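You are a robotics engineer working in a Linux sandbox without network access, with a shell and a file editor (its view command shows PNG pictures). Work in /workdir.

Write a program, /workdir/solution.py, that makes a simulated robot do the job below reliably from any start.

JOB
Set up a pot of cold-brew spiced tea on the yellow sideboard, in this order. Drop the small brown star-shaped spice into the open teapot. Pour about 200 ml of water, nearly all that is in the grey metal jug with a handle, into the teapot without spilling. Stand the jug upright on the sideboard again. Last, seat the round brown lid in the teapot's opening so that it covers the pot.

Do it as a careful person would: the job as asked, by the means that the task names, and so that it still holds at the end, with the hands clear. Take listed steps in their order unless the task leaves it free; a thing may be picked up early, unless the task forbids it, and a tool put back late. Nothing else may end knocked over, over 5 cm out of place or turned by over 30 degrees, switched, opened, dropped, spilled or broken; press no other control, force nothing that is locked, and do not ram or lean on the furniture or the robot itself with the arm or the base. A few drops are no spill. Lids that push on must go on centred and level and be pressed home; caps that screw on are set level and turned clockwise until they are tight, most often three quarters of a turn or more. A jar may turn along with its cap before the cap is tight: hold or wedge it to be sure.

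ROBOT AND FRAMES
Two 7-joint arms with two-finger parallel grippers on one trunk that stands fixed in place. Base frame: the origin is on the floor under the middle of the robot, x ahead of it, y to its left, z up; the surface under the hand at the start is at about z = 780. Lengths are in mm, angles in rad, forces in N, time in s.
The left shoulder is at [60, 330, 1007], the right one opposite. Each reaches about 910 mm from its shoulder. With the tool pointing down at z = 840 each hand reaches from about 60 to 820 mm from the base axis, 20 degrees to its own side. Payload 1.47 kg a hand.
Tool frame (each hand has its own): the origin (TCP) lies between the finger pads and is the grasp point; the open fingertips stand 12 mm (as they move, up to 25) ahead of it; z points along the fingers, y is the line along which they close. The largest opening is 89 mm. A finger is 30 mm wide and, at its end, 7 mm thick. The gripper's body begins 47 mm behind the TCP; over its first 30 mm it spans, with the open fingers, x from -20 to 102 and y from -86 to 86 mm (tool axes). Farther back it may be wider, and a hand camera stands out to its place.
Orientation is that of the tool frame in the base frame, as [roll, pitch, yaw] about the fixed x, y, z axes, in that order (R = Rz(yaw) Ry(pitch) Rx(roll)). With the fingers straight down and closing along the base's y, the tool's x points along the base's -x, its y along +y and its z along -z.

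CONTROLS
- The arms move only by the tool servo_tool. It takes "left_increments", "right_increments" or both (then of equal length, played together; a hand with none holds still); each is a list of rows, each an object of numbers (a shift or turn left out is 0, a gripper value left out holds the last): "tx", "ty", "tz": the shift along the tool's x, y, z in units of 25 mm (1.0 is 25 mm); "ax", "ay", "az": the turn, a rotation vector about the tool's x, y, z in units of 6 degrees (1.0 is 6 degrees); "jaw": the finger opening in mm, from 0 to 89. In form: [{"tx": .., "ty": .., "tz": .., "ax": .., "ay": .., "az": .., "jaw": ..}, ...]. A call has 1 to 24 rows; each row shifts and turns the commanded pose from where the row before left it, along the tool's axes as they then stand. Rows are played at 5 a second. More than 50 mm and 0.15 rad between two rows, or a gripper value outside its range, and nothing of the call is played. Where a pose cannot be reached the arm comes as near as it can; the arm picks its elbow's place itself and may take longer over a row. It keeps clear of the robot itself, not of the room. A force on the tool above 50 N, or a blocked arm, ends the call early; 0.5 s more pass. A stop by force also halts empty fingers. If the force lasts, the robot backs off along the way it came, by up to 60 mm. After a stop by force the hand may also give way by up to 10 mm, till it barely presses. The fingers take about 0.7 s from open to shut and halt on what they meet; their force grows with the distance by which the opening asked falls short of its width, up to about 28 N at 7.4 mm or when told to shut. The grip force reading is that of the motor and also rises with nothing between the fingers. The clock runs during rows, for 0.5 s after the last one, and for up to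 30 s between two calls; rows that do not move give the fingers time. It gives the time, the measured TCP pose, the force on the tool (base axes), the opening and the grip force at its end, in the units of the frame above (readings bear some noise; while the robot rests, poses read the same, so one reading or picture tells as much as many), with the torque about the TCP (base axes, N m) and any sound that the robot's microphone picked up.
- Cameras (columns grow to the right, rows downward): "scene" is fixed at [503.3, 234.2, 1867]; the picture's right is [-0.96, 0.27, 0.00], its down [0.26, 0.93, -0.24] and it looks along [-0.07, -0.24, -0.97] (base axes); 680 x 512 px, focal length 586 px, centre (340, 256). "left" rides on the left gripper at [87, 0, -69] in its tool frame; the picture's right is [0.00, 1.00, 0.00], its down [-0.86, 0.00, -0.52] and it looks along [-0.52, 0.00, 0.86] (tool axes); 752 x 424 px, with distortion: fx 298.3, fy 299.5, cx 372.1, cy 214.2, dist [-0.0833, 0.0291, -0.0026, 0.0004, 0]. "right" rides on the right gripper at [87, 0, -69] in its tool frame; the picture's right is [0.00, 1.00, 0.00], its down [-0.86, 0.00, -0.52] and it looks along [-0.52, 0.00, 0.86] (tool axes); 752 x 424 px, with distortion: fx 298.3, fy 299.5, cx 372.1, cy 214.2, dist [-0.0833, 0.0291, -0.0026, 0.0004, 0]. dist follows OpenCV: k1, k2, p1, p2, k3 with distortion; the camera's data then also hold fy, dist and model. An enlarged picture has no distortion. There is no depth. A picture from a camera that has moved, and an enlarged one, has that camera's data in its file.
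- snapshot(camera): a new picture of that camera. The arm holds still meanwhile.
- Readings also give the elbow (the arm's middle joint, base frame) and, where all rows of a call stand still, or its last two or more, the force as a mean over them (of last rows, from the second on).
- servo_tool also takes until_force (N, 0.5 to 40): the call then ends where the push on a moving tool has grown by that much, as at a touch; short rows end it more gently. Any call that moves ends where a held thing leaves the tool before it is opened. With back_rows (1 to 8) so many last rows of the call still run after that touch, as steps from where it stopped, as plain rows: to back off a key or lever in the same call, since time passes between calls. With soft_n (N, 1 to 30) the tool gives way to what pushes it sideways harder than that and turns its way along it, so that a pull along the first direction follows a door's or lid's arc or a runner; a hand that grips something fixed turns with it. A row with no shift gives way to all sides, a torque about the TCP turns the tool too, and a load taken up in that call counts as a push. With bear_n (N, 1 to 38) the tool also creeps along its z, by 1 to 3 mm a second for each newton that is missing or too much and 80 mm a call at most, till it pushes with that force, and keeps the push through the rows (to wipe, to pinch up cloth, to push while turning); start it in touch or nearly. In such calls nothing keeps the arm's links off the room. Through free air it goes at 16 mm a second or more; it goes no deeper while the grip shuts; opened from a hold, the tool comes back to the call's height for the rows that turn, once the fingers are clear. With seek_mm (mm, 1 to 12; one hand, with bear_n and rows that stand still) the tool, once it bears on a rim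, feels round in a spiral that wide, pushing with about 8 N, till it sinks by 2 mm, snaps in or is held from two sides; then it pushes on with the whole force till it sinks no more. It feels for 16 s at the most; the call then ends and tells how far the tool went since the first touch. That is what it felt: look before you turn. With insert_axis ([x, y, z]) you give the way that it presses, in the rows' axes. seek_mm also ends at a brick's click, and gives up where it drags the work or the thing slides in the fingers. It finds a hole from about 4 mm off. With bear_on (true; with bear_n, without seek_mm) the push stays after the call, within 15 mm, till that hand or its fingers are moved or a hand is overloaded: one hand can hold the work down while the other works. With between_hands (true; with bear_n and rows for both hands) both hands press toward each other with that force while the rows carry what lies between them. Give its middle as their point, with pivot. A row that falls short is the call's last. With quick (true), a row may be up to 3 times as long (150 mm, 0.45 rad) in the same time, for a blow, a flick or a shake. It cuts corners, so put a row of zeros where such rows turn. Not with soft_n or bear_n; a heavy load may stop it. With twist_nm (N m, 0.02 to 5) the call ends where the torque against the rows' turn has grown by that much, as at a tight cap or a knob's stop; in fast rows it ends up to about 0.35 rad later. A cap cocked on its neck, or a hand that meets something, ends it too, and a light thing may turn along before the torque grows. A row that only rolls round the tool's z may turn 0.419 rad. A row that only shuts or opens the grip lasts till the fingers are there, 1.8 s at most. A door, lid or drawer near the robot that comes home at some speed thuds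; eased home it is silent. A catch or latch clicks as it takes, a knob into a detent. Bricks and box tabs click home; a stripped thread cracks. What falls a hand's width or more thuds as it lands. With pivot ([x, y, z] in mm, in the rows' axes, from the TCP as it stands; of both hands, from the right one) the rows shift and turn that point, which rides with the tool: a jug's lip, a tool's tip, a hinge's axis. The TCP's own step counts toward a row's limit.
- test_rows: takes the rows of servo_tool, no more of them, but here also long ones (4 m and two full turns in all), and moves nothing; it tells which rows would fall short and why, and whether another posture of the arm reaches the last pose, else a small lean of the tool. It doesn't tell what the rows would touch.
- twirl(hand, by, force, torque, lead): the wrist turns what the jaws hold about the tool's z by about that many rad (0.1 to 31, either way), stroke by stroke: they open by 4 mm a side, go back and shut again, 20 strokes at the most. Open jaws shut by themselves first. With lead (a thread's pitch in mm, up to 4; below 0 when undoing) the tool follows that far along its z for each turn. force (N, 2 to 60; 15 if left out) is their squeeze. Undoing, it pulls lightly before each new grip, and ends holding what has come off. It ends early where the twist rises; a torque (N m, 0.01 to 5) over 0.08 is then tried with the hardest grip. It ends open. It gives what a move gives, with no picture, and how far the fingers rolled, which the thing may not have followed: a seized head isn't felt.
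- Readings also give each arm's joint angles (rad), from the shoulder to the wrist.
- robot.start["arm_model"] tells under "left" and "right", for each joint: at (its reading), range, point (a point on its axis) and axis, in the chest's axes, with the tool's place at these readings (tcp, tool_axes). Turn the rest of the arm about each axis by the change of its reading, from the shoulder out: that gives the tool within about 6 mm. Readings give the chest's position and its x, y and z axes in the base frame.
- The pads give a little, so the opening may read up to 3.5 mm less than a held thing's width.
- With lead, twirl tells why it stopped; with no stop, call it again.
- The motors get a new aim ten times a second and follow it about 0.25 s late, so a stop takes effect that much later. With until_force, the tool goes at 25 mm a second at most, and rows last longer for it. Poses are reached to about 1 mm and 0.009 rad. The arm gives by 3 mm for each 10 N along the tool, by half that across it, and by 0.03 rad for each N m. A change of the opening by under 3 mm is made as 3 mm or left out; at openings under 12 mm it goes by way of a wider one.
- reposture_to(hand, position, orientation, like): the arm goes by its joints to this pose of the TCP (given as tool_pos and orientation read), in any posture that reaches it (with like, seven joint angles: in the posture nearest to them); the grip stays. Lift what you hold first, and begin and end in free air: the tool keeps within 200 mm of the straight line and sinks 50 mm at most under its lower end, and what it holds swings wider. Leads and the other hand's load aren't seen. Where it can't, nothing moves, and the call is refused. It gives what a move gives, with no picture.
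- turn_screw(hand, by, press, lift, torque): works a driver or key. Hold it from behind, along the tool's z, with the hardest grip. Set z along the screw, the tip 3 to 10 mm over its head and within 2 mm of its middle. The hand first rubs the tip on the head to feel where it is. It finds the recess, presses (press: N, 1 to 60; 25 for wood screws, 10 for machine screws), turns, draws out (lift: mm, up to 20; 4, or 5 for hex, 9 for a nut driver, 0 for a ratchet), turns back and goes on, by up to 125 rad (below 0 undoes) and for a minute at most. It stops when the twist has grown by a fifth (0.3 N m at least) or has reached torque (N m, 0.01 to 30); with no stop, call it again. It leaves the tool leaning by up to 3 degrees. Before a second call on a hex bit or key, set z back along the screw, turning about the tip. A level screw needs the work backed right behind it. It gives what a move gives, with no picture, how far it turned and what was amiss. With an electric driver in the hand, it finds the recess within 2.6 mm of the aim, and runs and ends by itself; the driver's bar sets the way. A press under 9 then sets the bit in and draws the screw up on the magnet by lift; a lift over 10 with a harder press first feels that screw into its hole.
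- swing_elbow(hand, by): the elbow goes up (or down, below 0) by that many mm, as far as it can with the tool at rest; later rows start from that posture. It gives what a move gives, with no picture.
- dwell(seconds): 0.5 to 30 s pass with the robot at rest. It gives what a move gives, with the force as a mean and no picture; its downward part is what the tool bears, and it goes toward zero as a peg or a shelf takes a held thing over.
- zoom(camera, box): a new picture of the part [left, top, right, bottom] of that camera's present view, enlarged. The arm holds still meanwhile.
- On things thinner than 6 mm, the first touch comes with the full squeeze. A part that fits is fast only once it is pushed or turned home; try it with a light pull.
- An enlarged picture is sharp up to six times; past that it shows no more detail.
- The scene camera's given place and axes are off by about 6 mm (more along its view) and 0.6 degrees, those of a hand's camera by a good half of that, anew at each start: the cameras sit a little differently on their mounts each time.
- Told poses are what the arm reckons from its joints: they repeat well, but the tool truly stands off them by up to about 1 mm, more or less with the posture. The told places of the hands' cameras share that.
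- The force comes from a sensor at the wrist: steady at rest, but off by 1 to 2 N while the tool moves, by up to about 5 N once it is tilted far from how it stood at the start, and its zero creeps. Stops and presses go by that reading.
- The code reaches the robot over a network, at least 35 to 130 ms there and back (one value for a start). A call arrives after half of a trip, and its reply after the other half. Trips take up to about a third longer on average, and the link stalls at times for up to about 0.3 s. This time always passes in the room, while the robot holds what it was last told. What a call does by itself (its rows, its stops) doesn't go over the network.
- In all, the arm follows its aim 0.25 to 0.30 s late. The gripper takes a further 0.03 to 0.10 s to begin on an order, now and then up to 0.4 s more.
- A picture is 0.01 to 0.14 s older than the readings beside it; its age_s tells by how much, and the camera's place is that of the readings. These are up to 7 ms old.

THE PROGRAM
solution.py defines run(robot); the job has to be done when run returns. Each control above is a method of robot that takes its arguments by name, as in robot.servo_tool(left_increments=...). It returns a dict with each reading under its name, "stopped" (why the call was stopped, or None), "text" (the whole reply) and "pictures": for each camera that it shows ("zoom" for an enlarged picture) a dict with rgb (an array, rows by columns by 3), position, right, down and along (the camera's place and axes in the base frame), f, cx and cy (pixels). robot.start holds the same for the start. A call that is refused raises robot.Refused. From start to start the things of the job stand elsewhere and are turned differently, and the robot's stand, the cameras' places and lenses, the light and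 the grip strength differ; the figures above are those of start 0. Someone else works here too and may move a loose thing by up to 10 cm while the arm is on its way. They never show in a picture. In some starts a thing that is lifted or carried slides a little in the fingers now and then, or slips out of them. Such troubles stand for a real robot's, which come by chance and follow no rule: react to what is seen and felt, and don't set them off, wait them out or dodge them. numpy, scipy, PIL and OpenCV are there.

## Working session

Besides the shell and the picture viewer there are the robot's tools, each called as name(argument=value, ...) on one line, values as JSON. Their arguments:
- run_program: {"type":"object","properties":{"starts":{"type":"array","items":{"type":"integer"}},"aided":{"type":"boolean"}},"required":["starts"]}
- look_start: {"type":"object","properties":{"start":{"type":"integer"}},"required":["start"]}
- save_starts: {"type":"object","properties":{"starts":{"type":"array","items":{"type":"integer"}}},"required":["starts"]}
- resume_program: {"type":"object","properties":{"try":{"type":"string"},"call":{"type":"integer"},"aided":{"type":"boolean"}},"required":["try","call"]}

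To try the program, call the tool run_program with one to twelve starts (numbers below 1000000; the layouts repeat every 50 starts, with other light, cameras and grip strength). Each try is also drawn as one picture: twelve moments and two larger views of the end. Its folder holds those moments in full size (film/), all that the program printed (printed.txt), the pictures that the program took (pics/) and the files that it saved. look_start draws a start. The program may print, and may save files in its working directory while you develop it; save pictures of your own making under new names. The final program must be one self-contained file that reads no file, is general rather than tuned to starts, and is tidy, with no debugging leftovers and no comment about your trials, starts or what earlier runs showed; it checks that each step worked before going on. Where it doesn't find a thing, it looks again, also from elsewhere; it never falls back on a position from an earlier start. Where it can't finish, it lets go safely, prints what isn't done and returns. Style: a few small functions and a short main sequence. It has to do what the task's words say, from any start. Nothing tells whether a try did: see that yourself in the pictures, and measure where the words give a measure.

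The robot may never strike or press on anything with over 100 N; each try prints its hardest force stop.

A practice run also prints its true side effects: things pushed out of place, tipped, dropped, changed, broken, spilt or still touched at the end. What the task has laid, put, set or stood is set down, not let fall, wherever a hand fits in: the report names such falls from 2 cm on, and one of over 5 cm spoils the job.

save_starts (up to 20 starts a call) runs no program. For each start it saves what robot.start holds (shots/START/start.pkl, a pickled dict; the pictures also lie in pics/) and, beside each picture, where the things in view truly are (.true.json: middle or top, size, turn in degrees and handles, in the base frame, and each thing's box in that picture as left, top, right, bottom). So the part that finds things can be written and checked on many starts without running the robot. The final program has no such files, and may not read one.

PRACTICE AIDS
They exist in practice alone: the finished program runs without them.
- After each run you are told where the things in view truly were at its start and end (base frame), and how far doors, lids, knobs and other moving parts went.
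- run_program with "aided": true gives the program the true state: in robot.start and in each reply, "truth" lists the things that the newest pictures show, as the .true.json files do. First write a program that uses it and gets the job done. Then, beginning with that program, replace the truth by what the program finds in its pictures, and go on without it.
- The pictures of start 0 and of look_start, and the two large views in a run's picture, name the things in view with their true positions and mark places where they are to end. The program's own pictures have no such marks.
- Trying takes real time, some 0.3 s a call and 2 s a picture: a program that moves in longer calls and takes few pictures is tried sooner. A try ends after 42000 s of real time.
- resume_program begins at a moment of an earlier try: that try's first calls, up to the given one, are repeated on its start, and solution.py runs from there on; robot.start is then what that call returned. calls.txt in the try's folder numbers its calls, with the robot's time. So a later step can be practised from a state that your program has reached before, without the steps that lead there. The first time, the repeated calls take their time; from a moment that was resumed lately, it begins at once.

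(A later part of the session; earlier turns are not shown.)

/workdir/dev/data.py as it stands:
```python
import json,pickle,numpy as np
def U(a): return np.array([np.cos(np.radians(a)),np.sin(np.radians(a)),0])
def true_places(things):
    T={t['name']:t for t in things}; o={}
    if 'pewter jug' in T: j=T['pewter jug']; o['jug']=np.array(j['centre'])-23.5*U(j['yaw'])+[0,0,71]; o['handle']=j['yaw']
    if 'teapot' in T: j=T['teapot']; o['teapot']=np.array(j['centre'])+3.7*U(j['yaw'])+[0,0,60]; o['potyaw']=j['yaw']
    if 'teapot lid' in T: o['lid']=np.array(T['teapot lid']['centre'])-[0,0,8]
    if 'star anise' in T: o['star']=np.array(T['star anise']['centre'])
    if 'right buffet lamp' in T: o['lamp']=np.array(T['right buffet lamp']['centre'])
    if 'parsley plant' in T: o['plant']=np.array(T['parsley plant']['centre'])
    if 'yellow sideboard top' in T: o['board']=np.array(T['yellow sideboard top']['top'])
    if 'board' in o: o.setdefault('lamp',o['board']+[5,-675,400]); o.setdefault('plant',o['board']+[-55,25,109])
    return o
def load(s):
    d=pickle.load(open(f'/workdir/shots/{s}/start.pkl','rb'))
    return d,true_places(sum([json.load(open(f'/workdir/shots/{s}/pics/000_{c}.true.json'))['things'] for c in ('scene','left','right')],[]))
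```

View /workdir/runs/009_start12/film.png

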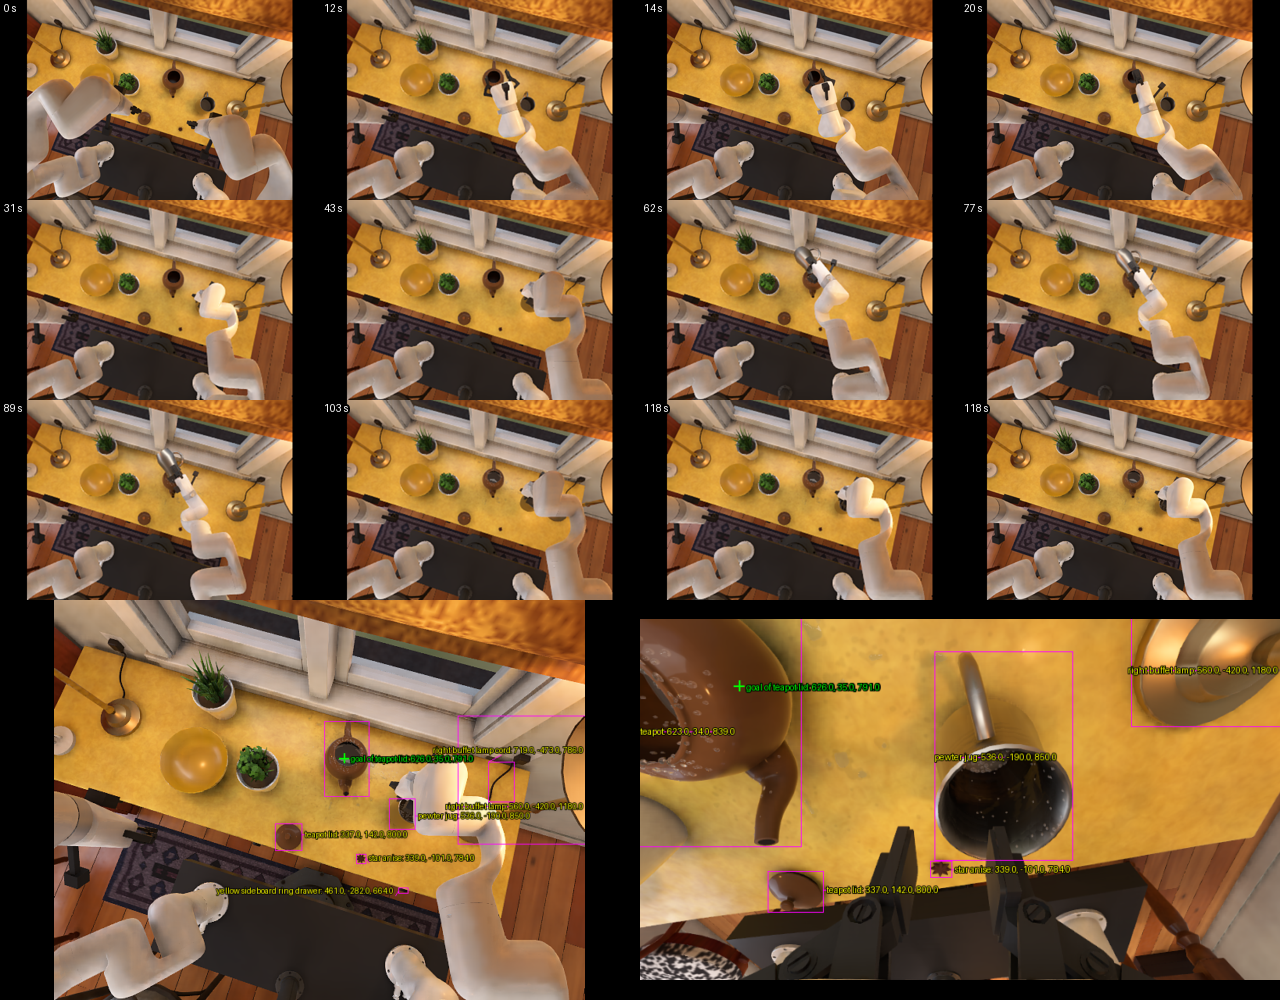

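```bash
mkdir -p /workdir/dev && cd /workdir && cat > dev/motion.py <<'EOF'
import cv2
import numpy as np
from scipy.optimize import least_squares
from scipy.spatial.transform import Rotation

TABLE = 780.0
TRAVEL = 1060.0
UP = np.array([0.0, 0.0, 1.0])
LEVEL = dict(star=786, lid=790, teapot=899, jug=921, plant=950, lamp=790)
HAND = np.array([[0, 22, 12, 14], [0, -22, 12, 14], [0, 38, -25, 16], [0, -38, -25, 16], [0, 52, -68, 20],
                 [0, -52, -68, 20], [0, 15, -90, 38], [0, -15, -90, 38], [-40, 0, -110, 20], [50, 0, -95, 22],
                 [85, 0, -85, 24], [0, 0, -150, 40], [0, 0, -200, 40], [0, 0, -260, 55]], float)


class Trouble(Exception):
    """A step did not go as it should."""


def toward(degrees):
    return np.array([np.cos(np.radians(degrees)), np.sin(np.radians(degrees)), 0.0])


def wrap(degrees):
    return (degrees + 180) % 360 - 180


def at_height(place, z):
    return np.array([place[0], place[1], z])


def axes(turn):
    return Rotation.from_euler("xyz", np.add(turn, [180, 0, 0]), degrees=True).as_matrix()


class Hand:
    def __init__(self, robot, name):
        self.robot, self.name, self.state = robot, name, robot.start
        self.side = 1 if name == "left" else -1
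        self.shoulder = np.add(robot.start["chest position"], robot.start["arm_model"][name]["point"][0])

    def read(self, what):
        return np.array(self.state[f"{self.name}_{what}"])

    def bearing(self, place):
        return np.degrees(np.arctan2(place[1] - self.shoulder[1], place[0] - self.shoulder[0]))

    def slack(self, place, turn):
        ahead = axes(turn)[:, 2]
        wrist = place - 247 * ahead - self.shoulder
        return 649 - np.hypot(wrist @ ahead, np.linalg.norm(np.cross(wrist, ahead)) - 76)

    def pose(self):
        place = self.read("tool_pos")
        roll, pitch, yaw = np.degrees(self.read("orientation"))
        wound = self.bearing(place) + self.side * np.degrees(self.read("joint angles")[6])
        return place, np.array([wrap(roll - 180), pitch, wound + wrap(yaw - wound)])

    def play(self, rows, **guard):
        for first in range(0, len(rows), 24):
            self.state = self.robot.servo_tool(**{f"{self.name}_increments": rows[first:first + 24]}, **guard)
            if self.state["stopped"]:
                break
        return self.state["stopped"]

    def rows(self, poses, step, swing):
        place, turn = self.pose()
        rows = []
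        for goal, goal_turn in poses:
            count = int(max(np.linalg.norm(goal - place) / step, np.linalg.norm(goal_turn - turn) / swing)) + 1
            shift, twist = (goal - place) / count, (goal_turn - turn) / count
            for _ in range(count):
                now = axes(turn)
                spin = Rotation.from_matrix(now.T @ axes(turn + twist)).as_rotvec(degrees=True)
                rows.append(dict(zip(("tx", "ty", "tz", "ax", "ay", "az"), np.r_[shift @ now / 25, spin / 6].tolist())))
                place, turn = place + shift, turn + twist
        return rows

    def follow(self, poses, step=40, swing=7):
        stopped = self.play(self.rows(poses, step, swing))
        if stopped or np.linalg.norm(self.pose()[0] - poses[-1][0]) > 8:
            raise Trouble(stopped or f"the {self.name} hand fell short")

    def go(self, place, turn=None, **pace):
        self.follow([(place, self.pose()[1] if turn is None else turn)], **pace)

    def lower(self, z, force=5, step=5):
        place, turn = self.pose()
        return self.play(self.rows([(at_height(place, z), turn)], step, 7), until_force=force)

    def rise(self, z=TRAVEL, **pace):
        self.go(at_height(self.pose()[0], z), **pace)

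    def jaw(self, opening):
        self.play([{"jaw": opening}])
        return self.read("grip_width")

    def weigh(self, seconds=2):
        self.state = self.robot.dwell(seconds=seconds)
        return -self.read("mean force")[2]

    def look(self):
        self.state = self.robot.snapshot(camera=self.name)
        return self.state["pictures"][self.name]

    def park(self):
        self.go(self.shoulder + [190, 0, 130], (0, -35, 0))


def posts(scene, skip):
    shapes = dict(lid=[(0, 43, 820)], plant=[(0, 72, 1000)], lamp=[(0, 68, 830), (0, 20, 1600)], star=[(0, 16, 788)],
                  jug=[(0, 50, 921), (62, 12, 902), (85, 12, 895)],
                  teapot=[(0, 70, 885), (0, 45, 899)] + [(out, 18, 899) for out in (-115, -88, 88, 115)])
    return np.array([[*(place + out * toward(angle))[:2], radius, top] for name, (place, angle) in scene.items()
                     if name not in skip for out, radius, top in shapes[name]])


def merit(hand, poses, obstacles):
    room = 35
    for place, turn in poses:
        balls = place + HAND[:, :3] @ axes(turn).T
        aside = np.linalg.norm(balls[:, None, :2] - obstacles[:, :2], axis=2) - obstacles[:, 2]
        above = balls[:, None, 2] - obstacles[:, 3]
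        room = min(room, (np.maximum(aside, above) - HAND[:, 3:]).min(), hand.slack(place, turn) + 10)
    return room
EOF
cat > /tmp/plan.py <<'EOF'
import sys; sys.path.insert(0,'/workdir/dev')
from data import *
from motion import *
np.set_printoptions(precision=0,suppress=True,linewidth=200)
class R: pass
def seat_turn(hand,pot,pitch): return (0,pitch,hand.bearing(pot)-(150*hand.side if pitch else 0))
for s in range(30):
    d,t=load(s); r=R(); r.start=d
    hands=[Hand(r,'left'),Hand(r,'right')]
    scene={k:(t[k],0) for k in ('lid','star','plant','lamp')}; scene['jug']=(t['jug'],t['handle']); scene['teapot']=(t['teapot'],t['potyaw'])
    out=f'{s} z {t["board"][2]} {d["chest position"]}'
    pot=t['teapot']
    for name,z,off in (('star',783,25),('lid',814,16)):
        ob=posts(scene,[name,'star']); best=[]
        for hand in hands:
            for pitch in (0,8,15):
                for o in range(-150,151,15):
                    turn=(0,pitch,hand.bearing(t[name])+o); p=at_height(t[name],z)-off*axes(turn)[:,2]
                    poses=[(p,turn),(at_height(p,TRAVEL),turn)]
                    if name=='lid': st=seat_turn(hand,pot,pitch); poses.append((pot+[0,0,70],st))
                    else: st=(0,-20,hand.bearing(pot)); poses.append((pot+[0,0,60]-25*axes(st)[:,2],st))
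                    m=merit(hand,poses,ob)
                    best.append((m-0.8*pitch-0.01*abs(o)-0.01*np.linalg.norm(p-hand.shoulder),m,hand.name,pitch,o))
        b=max(best); out+=f' | {name} room {b[1]:.0f} {b[2]} pitch {b[3]} off {b[4]} (flat {max(x[1] for x in best if x[3]==0):.0f})'
    print(out)
EOF
python /tmp/plan.py
```

```text
0 z 780.0 [-0.0, 0.0, 1007.0] | star room 35 right pitch 8 off 150 (flat 23) | lid room 35 left pitch 0 off -15 (flat 35)
1 z 780.0 [-0.1, 0.1, 1007.2] | star room 35 left pitch 0 off 0 (flat 35) | lid room 35 left pitch 0 off 0 (flat 35)
2 z 780.0 [-0.1, 0.1, 1007.1] | star room 35 right pitch 0 off 0 (flat 35) | lid room 35 left pitch 0 off 0 (flat 35)
3 z 780.0 [0.0, -0.1, 1007.0] | star room 32 right pitch 8 off 105 (flat 20) | lid room 30 left pitch 8 off -120 (flat 17)
4 z 780.0 [-0.1, 0.1, 1007.1] | star room 32 left pitch 0 off -120 (flat 32) | lid room 35 left pitch 8 off 75 (flat 28)
5 z 780.0 [0.0, 0.1, 1007.1] | star room 28 right pitch 15 off -15 (flat 5) | lid room 35 left pitch 15 off -120 (flat 16)
6 z 780.0 [-0.1, 0.0, 1006.9] | star room 35 left pitch 0 off 15 (flat 35) | lid room 35 right pitch 0 off -135 (flat 35)
7 z 780.0 [-0.0, -0.1, 1006.9] | star room 35 right pitch 0 off 0 (flat 35) | lid room 35 left pitch 0 off -45 (flat 35)
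8 z 780.0 [-0.1, -0.1, 1007.1] | star room 35 right pitch 0 off 0 (flat 35) | lid room 35 left pitch 0 off 0 (flat 35)
9 z 780.0 [-0.0, -0.0, 1007.1] | star room 14 right pitch 15 off 120 (flat -10) | lid room 35 left pitch 0 off 0 (flat 35)
10 z 780.0 [-0.1, 0.0, 1007.1] | star room 35 left pitch 0 off 15 (flat 35) | lid room 32 left pitch 8 off -30 (flat 21)
11 z 780.0 [0.2, -0.2, 1007.0] | star room 35 right pitch 0 off 15 (flat 35) | lid room 35 left pitch 0 off 0 (flat 35)
12 z 780.0 [0.1, 0.1, 1007.0] | star room 35 right pitch 0 off 0 (flat 35) | lid room 35 left pitch 0 off 0 (flat 35)
13 z 780.0 [0.1, 0.1, 1007.1] | star room 35 left pitch 0 off -75 (flat 35) | lid room 35 left pitch 0 off -45 (flat 35)
14 z 780.0 [-0.1, -0.0, 1007.0] | star room 35 left pitch 0 off 0 (flat 35) | lid room 35 left pitch 0 off 30 (flat 35)
15 z 780.0 [-0.2, 0.1, 1007.0] | star room 35 right pitch 8 off 0 (flat 22) | lid room 35 left pitch 0 off 0 (flat 35)
16 z 780.0 [0.1, -0.0, 1007.0] | star room 33 left pitch 0 off -60 (flat 33) | lid room 35 left pitch 0 off -120 (flat 35)
17 z 780.0 [-0.1, -0.0, 1006.9] | star room 3 left pitch 15 off -30 (flat -21) | lid room 35 left pitch 0 off 0 (flat 35)
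18 z 780.0 [-0.1, 0.1, 1006.9] | star room 26 left pitch 15 off -45 (flat 2) | lid room 35 left pitch 0 off 0 (flat 35)
19 z 780.0 [-0.1, 0.1, 1007.0] | star room 35 right pitch 0 off 0 (flat 35) | lid room 35 left pitch 0 off 0 (flat 35)
20 z 780.0 [0.0, 0.2, 1006.8] | star room 31 right pitch 0 off 45 (flat 31) | lid room 35 left pitch 0 off 0 (flat 35)
21 z 780.0 [-0.1, -0.1, 1007.1] | star room 31 right pitch 0 off 15 (flat 31) | lid room 35 left pitch 0 off -15 (flat 35)
22 z 780.0 [-0.1, 0.2, 1006.9] | star room 35 left pitch 0 off -15 (flat 35) | lid room 35 left pitch 0 off 0 (flat 35)
23 z 780.0 [0.0, -0.0, 1006.9] | star room 35 right pitch 0 off 0 (flat 35) | lid room 35 left pitch 0 off -45 (flat 35)
24 z 780.0 [0.1, -0.0, 1007.1] | star room 32 left pitch 15 off -75 (flat 8) | lid room 35 left pitch 15 off 135 (flat 17)
25 z 780.0 [0.0, -0.1, 1006.9] | star room 35 left pitch 0 off 0 (flat 35) | lid room 35 left pitch 0 off 0 (flat 35)
26 z 780.0 [-0.1, 0.0, 1007.1] | star room 22 right pitch 15 off 0 (flat -2) | lid room 29 left pitch 0 off -15 (flat 29)
27 z 780.0 [-0.1, -0.2, 1007.0] | star room 31 left pitch 0 off 15 (flat 31) | lid room 35 left pitch 0 off 15 (flat 35)
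28 z 780.0 [0.1, 0.2, 1007.0] | star room 35 right pitch 0 off 0 (flat 35) | lid room 35 left pitch 0 off 0 (flat 35)
29 z 780.0 [0.0, -0.0, 1007.1] | star room 13 left pitch 15 off -45 (flat -12) | lid room 35 left pitch 0 off 15 (flat 35)
```

```bash
cd /workdir && cat > dev/steps.py <<'EOF'


def survey(hands):
    views = []
    for hand in hands:
        hand.jaw(0)
        hand.go(np.array([370, 150 * hand.side, 1170]), (0, -35, 0))
        views.append(hand.look())
        hand.park()
    return read_scene(views)


def best_grip(hands, scene, name, pads, pitches, delivery):
    """The hand, place and turn that take a thing from above with the most room to spare."""
    spot, obstacles, options = scene[name][0], posts(scene, (name, "star")), []
    for hand in hands:
        for pitch in pitches:
            for swing in range(-150, 151, 15):
                turn = (0, pitch, hand.bearing(spot) + swing)
                place = spot - axes(turn) @ pads(pitch)
                poses = [(place, turn), (at_height(place, TRAVEL), turn), delivery(hand, scene["teapot"][0], pitch)]
                score = merit(hand, poses, obstacles) - 0.8 * pitch - 0.01 * abs(swing)
                options.append((score - 0.01 * np.linalg.norm(place - hand.shoulder), hand, place, turn))
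    return max(options, key=lambda option: option[0])[1:]


def close_in(hand, scene, name, place, turn, opening, heights):
    """Comes down over a thing, correcting the aim from the hand's camera."""
    hand.jaw(opening)
    hand.go(at_height(place, TRAVEL), turn)
    for height in heights:
        hand.go(place + height * UP, turn)
        spot = locate(hand.look(), name, scene[name][0], 20)
        if spot is None:
            raise Trouble(f"the {name} is no longer where it was")
        place, scene[name] = place + spot - scene[name][0], (spot, scene[name][1])
    hand.go(place + heights[-1] * UP, turn)
    return place


def sight_teapot(hand, scene, offset, turn, **pace):
    """Finds the teapot's opening anew, with the hand standing so that its load is not in the way."""
    for shift in ([0, 0, 0], [-70, 0, 0], [0, 80, 0], [0, -80, 0], [50, 0, 0]):
        spot = scene["teapot"][0] + shift
        for _ in range(3):
            hand.go(spot - axes(turn) @ offset, turn, **pace)
            view = hand.look()
            aim, spot = spot, locate(view, "teapot", spot, 130)
            if spot is None:
                break
            if np.linalg.norm(spot - aim) < 15:
                scene["teapot"] = (spot, scene["teapot"][1])
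                return spot, view
    raise Trouble("the teapot's opening was not found")


def over_teapot(hand, opening, pitch):
    turn = (0, -20, hand.bearing(opening))
    return opening + 50 * UP - 22 * axes(turn)[:, 2], turn


def drop_spice(hands, scene):
    hand, place, turn = best_grip(hands, scene, "star", lambda pitch: [0.35 * pitch, 0, 20], (0, 8, 16, 24), over_teapot)
    place = close_in(hand, scene, "star", place, turn, 50, (150, 60))
    hand.lower(place[2] + 12, step=20)
    hand.lower(place[2] - 12, step=3)
    touch = hand.pose()[0][2]
    print('touch', touch, place[2], turn, hand.read('contact_force'))
    hand.rise(touch + 3)
    print('width', hand.jaw(0))
    hand.rise(step=25)
    if not 20 < hand.read("grip_width") < 38:
        raise Trouble("the spice is not in the fingers")
    turn = over_teapot(hand, scene["teapot"][0], 0)[1]
    opening, _ = sight_teapot(hand, scene, [0, 0, 190], turn, step=30)
    place, turn = over_teapot(hand, opening, 0)
    hand.go(place, turn, step=25)
    if hand.lower(place[2] - 52, step=15):
        raise Trouble("the fingers met the teapot")
    width = hand.read("grip_width")
    if not 20 < width < 38:
        raise Trouble("the spice is not in the fingers")
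    hand.jaw(width + 12)
    hand.rise(place[2])
    hand.park()


def pouring(opening, heading, side, tilt):
    """The pose that holds the jug at this tilt with its lip over the opening and its foot above the teapot."""
    turn = np.array([-side * tilt, 0, heading + 90 * side])
    out = np.interp(tilt, [0, 40, 60], [-210, -40, 8])
    up = max(141 * np.cos(np.radians(tilt)) + 10, np.interp(tilt, [92, 104], [12, 24]))
    if tilt < 40:
        up = np.interp(tilt, [0, 40], [181, up])
    return opening + out * toward(heading) + up * UP - axes(turn) @ [0, -79 * side, -20], turn


def best_heading(hand, scene, sides):
    opening, obstacles = scene["teapot"][0], posts(scene, ("jug", "teapot"))
    options = [(hand.bearing(opening) - side * off, side) for side in sides for off in range(25, 61, 5)]
    return max(options, key=lambda option: merit(hand, [pouring(opening, *option, tilt) for tilt in range(40, 105, 8)],
                                                 obstacles) - 0.2 * abs(option[0] + 8))


def best_pinch(hand, scene, side):
    rim, handle = scene["jug"]
    options = []
    for off in (-105, -90, -75, -60, 60, 75, 90, 105):
        place = rim + 37.5 * toward(handle + off) - 20 * UP
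        swing = wrap(handle + off + 90 * side - hand.bearing(place))
        turn = (0, 0, hand.bearing(place) + swing)
        score = merit(hand, [(place, turn), (at_height(place, TRAVEL), turn)], posts(scene, ("jug",)))
        options.append((score - 0.05 * abs(swing - 50 * side) - 0.1 * abs(off) - 100 * (abs(swing) > 155), place, turn))
    return max(options, key=lambda option: option[0])[1:]


def pour_water(hands, scene):
    hand = hands[1]
    heading, side = best_heading(hand, scene, (1, -1))
    place, turn = best_pinch(hand, scene, side)
    print('heading', heading, side, 'pinch', turn, scene['jug'])
    place = close_in(hand, scene, "jug", place, turn, 36, (150, 70))
    if hand.lower(place[2], force=6, step=20):
        raise Trouble("the fingers met the jug")
    tare = hand.weigh(4)
    print('width', hand.jaw(0))
    hand.rise(place[2] + 15, step=5)
    full = hand.weigh(4)
    hand.rise(step=15)
    hand.look()
    opening, _ = sight_teapot(hand, scene, [-30, 130 * side, 155], (0, 0, heading + 90 * side), step=20, swing=5)
    hand.follow([pouring(opening, heading, side, tilt) for tilt in range(10, 61, 5)], step=15, swing=3)
    hand.look()
    hand.follow([pouring(opening, heading, side, tilt) for tilt in range(62, 105, 2)], step=5, swing=0.7)
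    hand.weigh(2)
    hand.look()
    print('q', np.degrees(hand.read('joint angles')))
    hand.follow([pouring(opening, heading, side, tilt) for tilt in range(100, -1, -10)], step=20, swing=4)
    hand.go(at_height(place, TRAVEL), turn, step=30, swing=6)
    hand.look()
    hand.rise(place[2] + 15, step=25)
    empty = hand.weigh(4)
    print('set', hand.lower(place[2] - 10, force=5, step=3), hand.pose()[0] - place, hand.read('contact_force'))
    hand.jaw(36)
    tare2 = hand.weigh(4)
    print('WEIGHTS', tare, full, empty, tare2, 'full', full - tare, 'empty', empty - tare2, 'poured', full - empty)
    hand.rise()
    hand.look()
    hand.park()


def seating(hand, opening, pitch):
    turn = (0, pitch, hand.bearing(opening) - (150 * hand.side if pitch else 0))
    return opening + 45 * UP - 16 * axes(turn)[:, 2], turn


def seat_lid(hands, scene):
    scene["lid"] = (scene["lid"][0], 0)
    hand, place, turn = best_grip(hands, scene, "lid", lambda pitch: [0, 0, 16] + 24 * -axes((0, pitch, 0))[2], (0, 8, 16), seating)
    place = close_in(hand, scene, "lid", place, turn, 45, (150, 60))
    if hand.lower(place[2], step=20):
        raise Trouble("the fingers met the lid")
    print('width', hand.jaw(0), turn)
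    hand.rise(step=25)
    hand.look()
    opening, view = sight_teapot(hand, scene, [48, 0, 200], (0, -20, hand.bearing(scene["teapot"][0])), step=30)
    seat, seat_turn = seating(hand, opening, turn[1])
    hand.go(seat + 40 * UP, seat_turn, step=25)
    hand.rise(seat[2] + 3)
    print('seat', hand.lower(seat[2] - 30, step=3), hand.pose()[0] - seat, hand.read('contact_force'))
    hand.jaw(45)
    hand.rise(seat[2] + 40)
    hand.go(opening - axes((0, -20, hand.bearing(opening))) @ [20, 0, 160], (0, -20, hand.bearing(opening)))
    hand.look()
    hand.park()


def run(robot):
    hands = [Hand(robot, "left"), Hand(robot, "right")]
    for hand in hands:
        hand.park()
    for step in (drop_spice, pour_water, seat_lid):
        for _ in range(3):
            try:
                step(hands, survey(hands))
                break
            except Trouble as trouble:
                print(step.__name__, "TROUBLE", trouble)
                for hand in hands:
                    if hand.pose()[0][2] < TRAVEL - 10:
                        hand.rise()
                    hand.park()
    survey(hands)
EOF
cat > dev/hooks.py <<'EOF'


# ---- development hooks ----
import pickle, sys
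np.set_printoptions(precision=1, suppress=True, linewidth=200)
TRUE, LOG = {}, []
def _places(things):
    T = {t['name']: t for t in things}; o = {}
    if 'pewter jug' in T: j = T['pewter jug']; o['jug'] = (np.array(j['centre']) - 23.5 * toward(j['yaw']) + [0, 0, 71], j['yaw'], j['tilt'])
    if 'teapot' in T: j = T['teapot']; o['teapot'] = (np.array(j['centre']) + 3.7 * toward(j['yaw']) + [0, 0, 60], j['yaw'], j['tilt'])
    if 'teapot lid' in T: j = T['teapot lid']; o['lid'] = (np.array(j['centre']) - [0, 0, 10], j['yaw'], j['tilt'])
    if 'star anise' in T: j = T['star anise']; o['star'] = (np.array(j['centre']) + [0, 0, 2], j['yaw'], j['tilt'])
    if 'yellow sideboard top' in T:
        b = np.array(T['yellow sideboard top']['top']); o['lamp'] = (b + [5, -675, 10], 0, 0); o['plant'] = (b + [-55, 25, 170], 0, 0)
    return o
_look = Hand.look
def look(self):
    view = _look(self)
    if not TRUE: TRUE.update(_places(self.robot.start.get('truth', [])))
    now = _places(self.state.get('truth', []))
    for k, v in now.items():
        if k in TRUE and np.linalg.norm(v[0] - TRUE[k][0]) > 4: print('   [truth]', k, TRUE[k][0], '->', v[0], 'yaw', TRUE[k][1], v[1], 'tilt', v[2], 't', self.state['t'])
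    TRUE.update(now)
    f = sys._getframe(1)
    pickle.dump(dict(view=view, true=dict(TRUE), seen=list(now), hand=self.name, pose=self.pose(), width=float(self.read('grip_width')), by=f.f_code.co_name,
                     up=f.f_back.f_code.co_name, name=f.f_locals.get('name')), open(f'look{len(LOG):02d}.pkl', 'wb'))
    LOG.append(1)
    return view
Hand.look = look
_play = Hand.play
def play(self, rows, **guard):
    s = _play(self, rows, **guard)
    if s and 'as much as was asked' not in s: print('   [stop]', self.state['t'], s)
    return s
Hand.play = play
EOF
cat > dev/aided.py <<'EOF'
def read_scene(views):
    return {k: (at_height(v[0], LEVEL[k]), v[1]) for k, v in TRUE.items()}
def locate(view, name, near, reach):
    p = TRUE[name][0]
    return at_height(p, LEVEL[name]) if np.linalg.norm(p[:2] - near[:2]) < reach else None
EOF
cat dev/motion.py dev/steps.py dev/hooks.py dev/aided.py > solution.py; python -c "import solution"
```

```text
(no output)
```

run_program(starts=[0,17], aided=true)

```text
start 0: the program crashed; ended at 17 s after 7 calls; force stops 0; side effects: none; picture: runs/011_start0/film.png
truly, at the start (base frame, mm): star anise middle [292.0, -200.0, 784.0], turned 127.0 degrees; teapot middle [615.0, 21.0, 839.0], turned -36.0 degrees; pewter jug middle [346.0, -83.0, 850.0], turned -85.0 degrees; yellow sideboard top top [505.0, 305.0, 780.0], turned -90.0 degrees; teapot lid middle [385.0, 136.0, 800.0], turned -70.0 degrees; parsley plant middle [450.0, 330.0, 889.0], turned -90.0 degrees; right buffet lamp middle [510.0, -370.0, 1180.0], turned 180.0 degrees
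truly, at the end (base frame, mm): star anise middle [292.0, -200.0, 784.0], turned 127.0 degrees; teapot middle [615.0, 21.0, 839.0], turned -36.0 degrees; pewter jug middle [346.0, -83.0, 850.0], turned -85.0 degrees; yellow sideboard top top [505.0, 305.0, 780.0], turned -90.0 degrees; teapot lid middle [385.0, 136.0, 800.0], turned -70.0 degrees; right buffet lamp middle [510.0, -370.0, 1180.0], turned 180.0 degrees; parsley plant middle [450.0, 330.0, 889.0], turned -90.0 degrees
Traceback (most recent call last):
  File "solution.py", line 309, in run
    step(hands, survey(hands))
                ~~~~~~^^^^^^^
  File "solution.py", line 132, in survey
    views.append(hand.look())
                 ~~~~~~~~~^^
  File "solution.py", line 342, in look
    pickle.dump(dict(view=view, true=dict(TRUE), seen=list(now), hand=self.name, pose=self.pose(), width=float(self.read('grip_width')), by=f.f_code.co_name,
                                                                                      ~~~~~~~~~^^
  File "solution.py", line 53, in pose
    place = self.read("tool_pos")
  File "solution.py", line 42, in read
    return np.array(self.state[f"{self.name}_{what}"])
                    ~~~~~~~~~~^^^^^^^^^^^^^^^^^^^^^^^
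KeyError: 'left_tool_pos'

start 17: the program crashed; ended at 17 s after 7 calls; force stops 0; side effects: none; picture: runs/011_start17/film.png
truly, at the start (base frame, mm): star anise middle [394.0, 182.0, 784.0], turned -12.0 degrees; teapot middle [496.0, -74.0, 839.0], turned -90.0 degrees; pewter jug middle [270.0, -138.0, 850.0], turned -82.0 degrees; yellow sideboard top top [455.0, 255.0, 780.0], turned -90.0 degrees; teapot lid middle [246.0, 118.0, 800.0], turned -16.0 degrees; right buffet lamp middle [460.0, -420.0, 1180.0], turned 180.0 degrees; parsley plant middle [400.0, 280.0, 889.0], turned -90.0 degrees
truly, at the end (base frame, mm): star anise middle [394.0, 182.0, 784.0], turned -12.0 degrees; teapot middle [496.0, -74.0, 839.0], turned -90.0 degrees; pewter jug middle [270.0, -138.0, 850.0], turned -82.0 degrees; yellow sideboard top top [455.0, 255.0, 780.0], turned -90.0 degrees; teapot lid middle [246.0, 118.0, 800.0], turned -16.0 degrees; right buffet lamp middle [460.0, -420.0, 1180.0], turned 180.0 degrees; parsley plant middle [400.0, 280.0, 889.0], turned -90.0 degrees
Traceback (most recent call last):
  File "solution.py", line 309, in run
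    step(hands, survey(hands))
                ~~~~~~^^^^^^^
  File "solution.py", line 132, in survey
    views.append(hand.look())
                 ~~~~~~~~~^^
  File "solution.py", line 342, in look
    pickle.dump(dict(view=view, true=dict(TRUE), seen=list(now), hand=self.name, pose=self.pose(), width=float(self.read('grip_width')), by=f.f_code.co_name,
                                                                                      ~~~~~~~~~^^
  File "solution.py", line 53, in pose
    place = self.read("tool_pos")
  File "solution.py", line 42, in read
    return np.array(self.state[f"{self.name}_{what}"])
                    ~~~~~~~~~~^^^^^^^^^^^^^^^^^^^^^^^
KeyError: 'left_tool_pos'
```

```bash
cd /workdir && python - <<'EOF'
import re
p='dev/motion.py'; s=open(p).read()
s=s.replace('''        self.state = self.robot.snapshot(camera=self.name)
        return self.state["pictures"][self.name]''','''        return self.robot.snapshot(camera=self.name)["pictures"][self.name]''')
open(p,'w').write(s)
p='dev/hooks.py'; s=open(p).read()
s=s.replace("    view = _look(self)\n","    reply = self.robot.snapshot(camera=self.name); view = reply['pictures'][self.name]\n").replace("_places(self.state.get('truth', []))","_places(reply.get('truth', []))").replace("_look = Hand.look\n","")
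open(p,'w').write(s)
EOF
cat dev/motion.py dev/steps.py dev/hooks.py dev/aided.py > solution.py; python -c "import solution"
```

```text
(no output)
```

run_program(starts=[0,17], aided=true)

```text
start 0: the program ran to its end; ended at 202 s after 112 calls; force stops 0; side effects: star anise broken; picture: runs/012_start0/film.png
truly, at the start (base frame, mm): star anise middle [292.0, -200.0, 784.0], turned 127.0 degrees; teapot middle [615.0, 21.0, 839.0], turned -36.0 degrees; pewter jug middle [346.0, -83.0, 850.0], turned -85.0 degrees; yellow sideboard top top [505.0, 305.0, 780.0], turned -90.0 degrees; teapot lid middle [385.0, 136.0, 800.0], turned -70.0 degrees; parsley plant middle [450.0, 330.0, 889.0], turned -90.0 degrees; right buffet lamp middle [510.0, -370.0, 1180.0], turned 180.0 degrees
truly, at the end (base frame, mm): teapot middle [615.0, 21.0, 839.0], turned -36.0 degrees; pewter jug middle [346.0, -80.0, 850.0], turned -88.0 degrees; yellow sideboard top top [505.0, 305.0, 780.0], turned -90.0 degrees; teapot lid middle [618.0, 18.0, 909.0], turned -51.0 degrees; right buffet lamp middle [510.0, -370.0, 1180.0], turned 180.0 degrees; parsley plant middle [450.0, 330.0, 889.0], turned -90.0 degrees; fruit bowl middle [430.0, 550.0, 816.0], turned -90.0 degrees
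truly, parts that move: yellow sideboard ring drawer slides from 0 (shut) to 323 (open) mm: 0 at the start, 0 to 0 on the way, 0 at the end
touch 805.5 806.1950460575194 (0, 8, np.float64(179.26386459854103)) [0.  0.  0.4]
width 27.2
   [truth] star [ 292. -200.  786.] -> [ 573.  -11. 1059.] yaw 127.0 -24.0 tilt 28 t 50.0
   [truth] star [ 573.  -11. 1059.] -> [622. -12. 793.] yaw -24.0 73.0 tilt 174 t 62.6
heading -7.9887586059569955 1 pinch (0, 0, np.float64(65.0)) (array([344. , -59.6, 921. ]), -85.0)
width 10.4
   [truth] jug [344.  -59.6 921. ] -> [ 346.6  -57.5 1081. ] yaw -85.0 -89.0 tilt 0 t 95.6
   [truth] jug [ 346.6  -57.5 1081. ] -> [ 456.7   77.3 1075. ] yaw -89.0 -72.0 tilt 0 t 98.4
   [truth] jug [ 456.7   77.3 1075. ] -> [ 704.5   11.4 1061. ] yaw -72.0 -84.0 tilt 60 t 104.2
   [truth] jug [ 704.5   11.4 1061. ] -> [ 683.1   15.7 1060. ] yaw -84.0 -105.0 tilt 104 t 121.8
q [  91.5   44.3  -52.3  109.9 -107.5   58.1   69.6]
   [truth] jug [ 683.1   15.7 1060. ] -> [ 344.6  -56.5 1081. ] yaw -105.0 -89.0 tilt 1 t 131.1
   [truth] star [623. -13. 793.] -> [623. -12. 816.] yaw 72.0 71.0 tilt 179 t 131.1
set stopped in row 8 (right hand): the force on the tool changed by as much as was asked; the commanded pose now lies on the row's line, as far along as the tool got [ 0.4 -0.4 -0.9] [-0.3  0.  -2.9]
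WEIGHTS -0.04 7.22 4.58 -0.05 full 7.26 empty 4.63 poured 2.6399999999999997
   [truth] jug [ 344.6  -56.5 1081. ] -> [345.2 -56.5 921. ] yaw -89.0 -88.0 tilt 0 t 146.5
width 19.6 (0, 0, np.float64(-45.83395208828463))
   [truth] lid [385. 136. 790.] -> [ 384.  136. 1021.] yaw -70.0 -68.0 tilt 0 t 176.8
   [truth] lid [ 384.  136. 1021.] -> [ 528.   67. 1033.] yaw -68.0 -53.0 tilt 20 t 178.6
seat stopped in row 12 (left hand): the force on the tool changed by as much as was asked; the commanded pose now lies on the row's line, as far along as the tool got [  0.4   0.2 -20.9] [0.  0.3 0.5]
   [truth] lid [ 528.   67. 1033.] -> [618.  18. 899.] yaw -53.0 -51.0 tilt 0 t 187.6

start 17: the program ran to its end; ended at 195 s after 111 calls; force stops 0; side effects: star anise broken; picture: runs/012_start17/film.png
truly, at the start (base frame, mm): star anise middle [394.0, 182.0, 784.0], turned -12.0 degrees; teapot middle [496.0, -74.0, 839.0], turned -90.0 degrees; pewter jug middle [270.0, -138.0, 850.0], turned -82.0 degrees; yellow sideboard top top [455.0, 255.0, 780.0], turned -90.0 degrees; teapot lid middle [246.0, 118.0, 800.0], turned -16.0 degrees; right buffet lamp middle [460.0, -420.0, 1180.0], turned 180.0 degrees; parsley plant middle [400.0, 280.0, 889.0], turned -90.0 degrees
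truly, at the end (base frame, mm): teapot middle [496.0, -74.0, 839.0], turned -90.0 degrees; pewter jug middle [271.0, -134.0, 850.0], turned -84.0 degrees; yellow sideboard top top [455.0, 255.0, 780.0], turned -90.0 degrees; teapot lid middle [497.0, -77.0, 909.0], turned -11.0 degrees; right buffet lamp middle [460.0, -420.0, 1180.0], turned 180.0 degrees; parsley plant middle [400.0, 280.0, 889.0], turned -90.0 degrees; fruit bowl middle [380.0, 500.0, 816.0], turned -90.0 degrees
truly, parts that move: yellow sideboard linen drawer slides from 0 (shut) to 323 (open) mm: 0 at the start, 0 to 0 on the way, 0 at the end; yellow sideboard ring drawer slides from 0 (shut) to 323 (open) mm: 0 at the start, 0 to 0 on the way, 0 at the end
touch 807.1 807.6874969546889 (0, 24, np.float64(-98.89243943048167)) [-0.2 -0.2  0.4]
width 26.8
   [truth] star [394. 182. 786.] -> [ 461.  -46. 1061.] yaw -12.0 45.0 tilt 44 t 45.1
   [truth] star [ 461.  -46. 1061.] -> [514. -98. 793.] yaw 45.0 -102.0 tilt 173 t 58.5
heading -9.949028797510604 1 pinch (0, 0, np.float64(68.0)) (array([ 266.7, -114.7,  921. ]), -82.0)
width 10.5
   [truth] jug [ 266.7 -114.7  921. ] -> [ 269.8 -112.5 1079. ] yaw -82.0 -87.0 tilt 1 t 90.2
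   [truth] jug [ 269.8 -112.5 1079. ] -> [ 337.9  -15.3 1075. ] yaw -87.0 -75.0 tilt 1 t 92.3
   [truth] jug [ 337.9  -15.3 1075. ] -> [ 584.8  -89.5 1057. ] yaw -75.0 -87.0 tilt 60 t 97.8
   [truth] jug [ 584.8  -89.5 1057. ] -> [ 563.9  -83.5 1062. ] yaw -87.0 -107.0 tilt 105 t 115.6
   [truth] star [514. -98. 793.] -> [ 514. -101.  814.] yaw -102.0 -102.0 tilt 173 t 115.6
q [  13.8   14.    41.5  144.3 -123.5   99.9   63.1]
   [truth] jug [ 563.9  -83.5 1062. ] -> [ 268.8 -111.5 1080. ] yaw -107.0 -87.0 tilt 1 t 125.0
set stopped in row 7 (right hand): the force on the tool changed by as much as was asked; the commanded pose now lies on the row's line, as far along as the tool got [0.2 1.4 1.6] [-0.2 -0.3 -3. ]
WEIGHTS -0.09 6.78 4.37 -0.07 full 6.87 empty 4.44 poured 2.41
   [truth] jug [ 268.8 -111.5 1080. ] -> [ 268.5 -110.6  921. ] yaw -87.0 -84.0 tilt 0 t 140.4
width 19.5 (0, 0, np.float64(-48.72236192310347))
   [truth] lid [246. 118. 790.] -> [ 246.  119. 1020.] yaw -16.0 -16.0 tilt 0 t 167.2
   [truth] lid [ 246.  119. 1020.] -> [ 421.   -8. 1033.] yaw -16.0 -9.0 tilt 20 t 169.4
seat stopped in row 11 (left hand): the force on the tool changed by as much as was asked; the commanded pose now lies on the row's line, as far along as the tool got [  0.7   0.2 -21. ] [-0.3  0.2  0.1]
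   [truth] lid [ 421.   -8. 1033.] -> [497. -77. 899.] yaw -9.0 -11.0 tilt 0 t 181.3
```

```bash
cd /workdir && sed -n 1,45p runs/012_start0/calls.txt | tr '\n' ';'; cat > solution.py <<'EOF'
def run(robot):
    s = robot.dwell(seconds=0.5)
    print({k: v for k, v in s.items() if k.startswith('right') or k == 'text'})
    print([t for t in robot.snapshot(camera='right')['truth'] if 'star' in t['name']])
EOF
```

```text
1 5.4 s servo_tool;2 6.6 s servo_tool;3 11.9 s servo_tool;4 13.2 s servo_tool;5 14.6 s servo_tool;6 16.5 s servo_tool;7 16.5 s snapshot;8 18.4 s servo_tool;9 19.8 s servo_tool;10 22.4 s servo_tool;11 22.4 s snapshot;12 25.0 s servo_tool;13 26.2 s servo_tool;14 31.6 s servo_tool;15 32.8 s servo_tool;16 33.9 s servo_tool;17 34.0 s snapshot;18 35.2 s servo_tool;19 35.2 s snapshot;20 36.0 s servo_tool;21 38.5 s servo_tool;22 40.3 s servo_tool;23 41.1 s servo_tool;24 42.3 s servo_tool;25 45.0 s servo_tool;26 50.0 s servo_tool;27 50.1 s snapshot;28 51.8 s servo_tool;29 54.6 s servo_tool;30 55.5 s servo_tool;31 56.5 s servo_tool;32 59.9 s servo_tool;33 60.7 s servo_tool;34 62.6 s servo_tool;35 62.7 s snapshot;36 64.6 s servo_tool;37 65.8 s servo_tool;38 67.5 s servo_tool;39 67.6 s snapshot;40 69.6 s servo_tool;41 70.8 s servo_tool;42 74.3 s servo_tool;43 75.9 s servo_tool;44 75.9 s snapshot;45 77.1 s servo_tool;
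```

View /workdir/runs/012_start0/film.png

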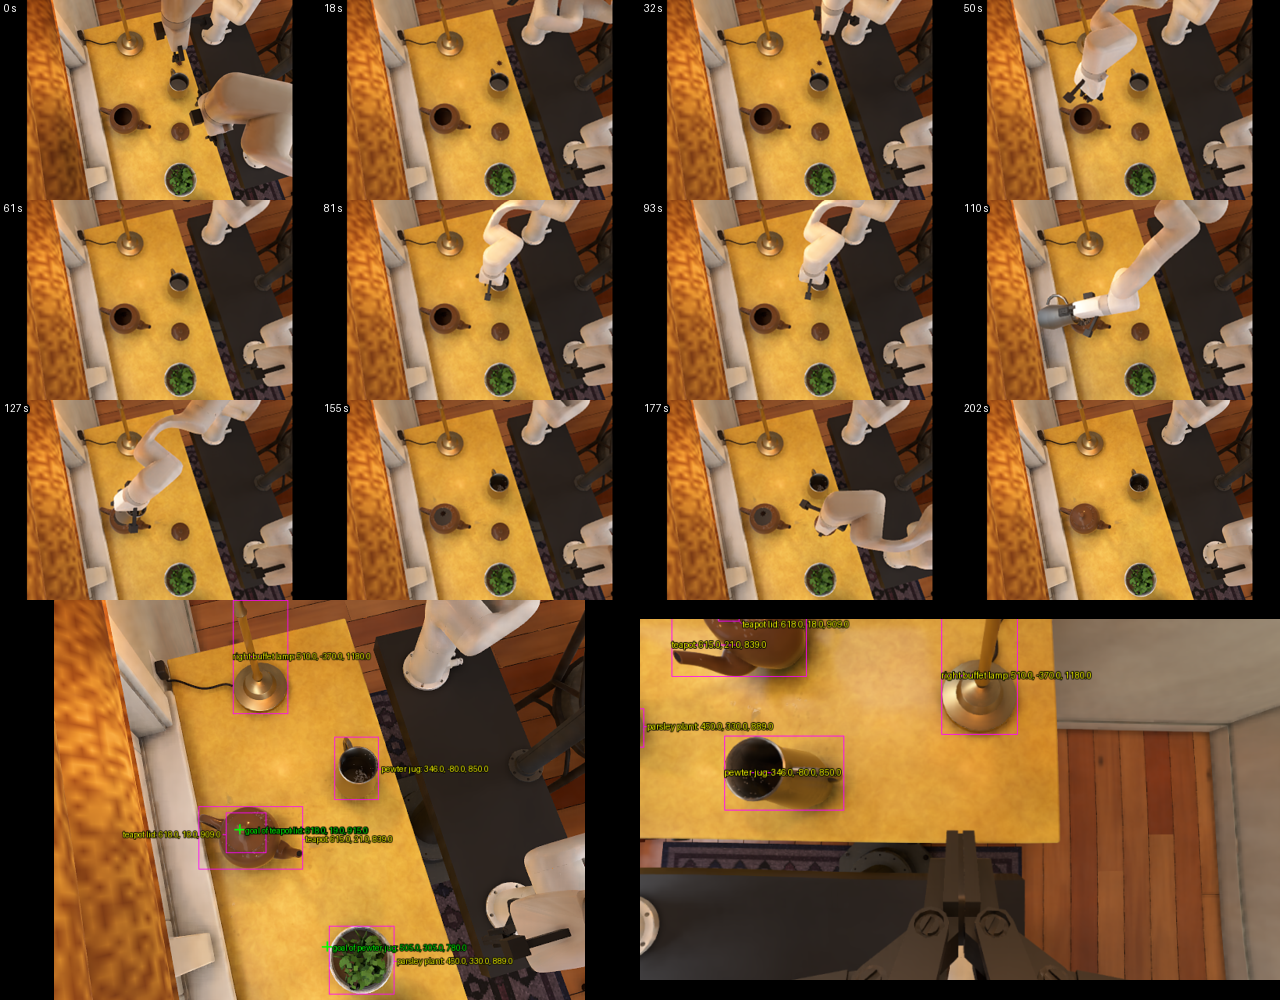

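resume_program(try="runs/012_start0", call=23, aided=true)

```text
start 0: the program ran to its end; ended at 42 s after 2 calls; force stops 0; side effects: none; picture: runs/013_start0/film.png
truly, at the start (base frame, mm): star anise middle [292.0, -200.0, 784.0], turned 127.0 degrees; teapot middle [615.0, 21.0, 839.0], turned -36.0 degrees; pewter jug middle [346.0, -83.0, 850.0], turned -85.0 degrees; yellow sideboard top top [505.0, 305.0, 780.0], turned -90.0 degrees; teapot lid middle [385.0, 136.0, 800.0], turned -70.0 degrees; parsley plant middle [450.0, 330.0, 889.0], turned -90.0 degrees; right buffet lamp middle [510.0, -370.0, 1180.0], turned 180.0 degrees
truly, at the end (base frame, mm): star anise middle [292.0, -200.0, 784.0], turned 127.0 degrees; teapot middle [615.0, 21.0, 839.0], turned -36.0 degrees; pewter jug middle [346.0, -83.0, 850.0], turned -85.0 degrees; teapot lid middle [385.0, 136.0, 800.0], turned -70.0 degrees; yellow sideboard ring drawer middle [411.0, -232.0, 664.0], slid to 0.0 (shut 0.0, open 323.0); right buffet lamp middle [510.0, -370.0, 1180.0], turned 180.0 degrees; parsley plant middle [450.0, 330.0, 889.0], turned -90.0 degrees; fruit bowl middle [430.0, 550.0, 816.0], turned -90.0 degrees; right buffet lamp cord middle [669.0, -423.0, 786.0]
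truly, parts that move: yellow sideboard ring drawer slides from 0 (shut) to 323 (open) mm: 0 at the start, 0 to 0 on the way, 0 at the end
{'text': 't: 42.1\nleft_tool_pos: [250.3, 330.3, 1135.8]\nleft_orientation: [3.14, -0.611, 0.0]\nleft_contact_force: [0.4, 0.0, 0.1]\nleft_mean force: [0.27, -0.16, 0.02]\nleft_wrist_torque: [0.01, 0.05, 0.0]\nleft_grip_width: 0.0\nleft_gripper_force: 19.0\nleft_joint angles: [-0.12, -1.511, 0.017, 2.635, 0.087, 1.41, -0.103]\nleft_elbow: [-227.1, 294.2, 1077.0]\nright_tool_pos: [292.2, -199.5, 808.6]\nright_orientation: [-3.138, 0.14, 3.136]\nright_contact_force: [-0.2, 0.1, -0.6]\nright_mean force: [-0.13, 0.11, -0.59]\nright_wrist_torque: [-0.01, -0.05, 0.0]\nright_grip_width: 50.0\nright_gripper_force: 0.0\nright_joint angles: [0.684, -0.478, -0.202, 3.039, -0.361, 0.478, -2.323]\nright_elbow: [-1.8, -394.1, 1291.1]\nchest position: [-0.0, 0.0, 1007.0]\nchest axes: [[1.0, 0.0, 0.0], [0.0, 1.0, 0.0], [0.0, 0.0, 1.0]]', 'right_tool_pos': [292.2, -199.5, 808.6], 'right_orientation': [-3.138, 0.14, 3.136], 'right_contact_force': [-0.2, 0.1, -0.6], 'right_mean force': [-0.13, 0.11, -0.59], 'right_wrist_torque': [-0.01, -0.05, 0.0], 'right_grip_width': 50.0, 'right_gripper_force': 0.0, 'right_joint angles': [0.684, -0.478, -0.202, 3.039, -0.361, 0.478, -2.323], 'right_elbow': [-1.8, -394.1, 1291.1]}
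[{'name': 'star anise', 'centre': [292.0, -200.0, 784.0], 'size': [32.0, 32.0, 8.0], 'yaw': 127.0, 'tilt': 0, 'foot_top_z': [780.0, 788.0]}]
```

resume_program(try="runs/012_start0", call=24, aided=true)

```text
start 0: the program ran to its end; ended at 43 s after 2 calls; force stops 0; side effects: star anise broken; star anise is still touched; picture: runs/014_start0/film.png
truly, at the start (base frame, mm): star anise middle [292.0, -200.0, 784.0], turned 127.0 degrees; teapot middle [615.0, 21.0, 839.0], turned -36.0 degrees; pewter jug middle [346.0, -83.0, 850.0], turned -85.0 degrees; yellow sideboard top top [505.0, 305.0, 780.0], turned -90.0 degrees; teapot lid middle [385.0, 136.0, 800.0], turned -70.0 degrees; parsley plant middle [450.0, 330.0, 889.0], turned -90.0 degrees; right buffet lamp middle [510.0, -370.0, 1180.0], turned 180.0 degrees
truly, at the end (base frame, mm): star anise middle [292.0, -200.0, 784.0], turned 127.0 degrees; teapot middle [615.0, 21.0, 839.0], turned -36.0 degrees; pewter jug middle [346.0, -83.0, 850.0], turned -85.0 degrees; teapot lid middle [385.0, 136.0, 800.0], turned -70.0 degrees; yellow sideboard ring drawer middle [411.0, -232.0, 664.0], slid to 0.0 (shut 0.0, open 323.0); right buffet lamp middle [510.0, -370.0, 1180.0], turned 180.0 degrees; parsley plant middle [450.0, 330.0, 889.0], turned -90.0 degrees; fruit bowl middle [430.0, 550.0, 816.0], turned -90.0 degrees; right buffet lamp cord middle [669.0, -423.0, 786.0]
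truly, parts that move: yellow sideboard ring drawer slides from 0 (shut) to 323 (open) mm: 0 at the start, 0 to 0 on the way, 0 at the end
{'text': 't: 43.3\nleft_tool_pos: [250.3, 330.3, 1135.8]\nleft_orientation: [3.14, -0.611, 0.0]\nleft_contact_force: [0.2, -0.1, 0.0]\nleft_mean force: [0.26, -0.11, 0.04]\nleft_wrist_torque: [0.0, 0.01, 0.0]\nleft_grip_width: 0.0\nleft_gripper_force: 18.7\nleft_joint angles: [-0.12, -1.511, 0.017, 2.635, 0.087, 1.41, -0.103]\nleft_elbow: [-227.1, 294.0, 1077.0]\nright_tool_pos: [292.0, -199.5, 808.4]\nright_orientation: [-3.138, 0.139, 3.137]\nright_contact_force: [-0.2, 0.1, -0.7]\nright_mean force: [-0.14, 0.1, -0.59]\nright_wrist_torque: [-0.02, -0.04, 0.0]\nright_grip_width: 27.2\nright_gripper_force: 27.6\nright_joint angles: [0.684, -0.478, -0.202, 3.039, -0.361, 0.478, -2.323]\nright_elbow: [-2.0, -393.9, 1291.1]\nchest position: [-0.0, 0.0, 1007.0]\nchest axes: [[1.0, 0.0, 0.0], [0.0, 1.0, 0.0], [0.0, 0.0, 1.0]]', 'right_tool_pos': [292.0, -199.5, 808.4], 'right_orientation': [-3.138, 0.139, 3.137], 'right_contact_force': [-0.2, 0.1, -0.7], 'right_mean force': [-0.14, 0.1, -0.59], 'right_wrist_torque': [-0.02, -0.04, 0.0], 'right_grip_width': 27.2, 'right_gripper_force': 27.6, 'right_joint angles': [0.684, -0.478, -0.202, 3.039, -0.361, 0.478, -2.323], 'right_elbow': [-2.0, -393.9, 1291.1]}
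[{'name': 'star anise', 'centre': [292.0, -200.0, 784.0], 'size': [32.0, 32.0, 8.0], 'yaw': 127.0, 'tilt': 0, 'foot_top_z': [780.0, 788.0]}]
```

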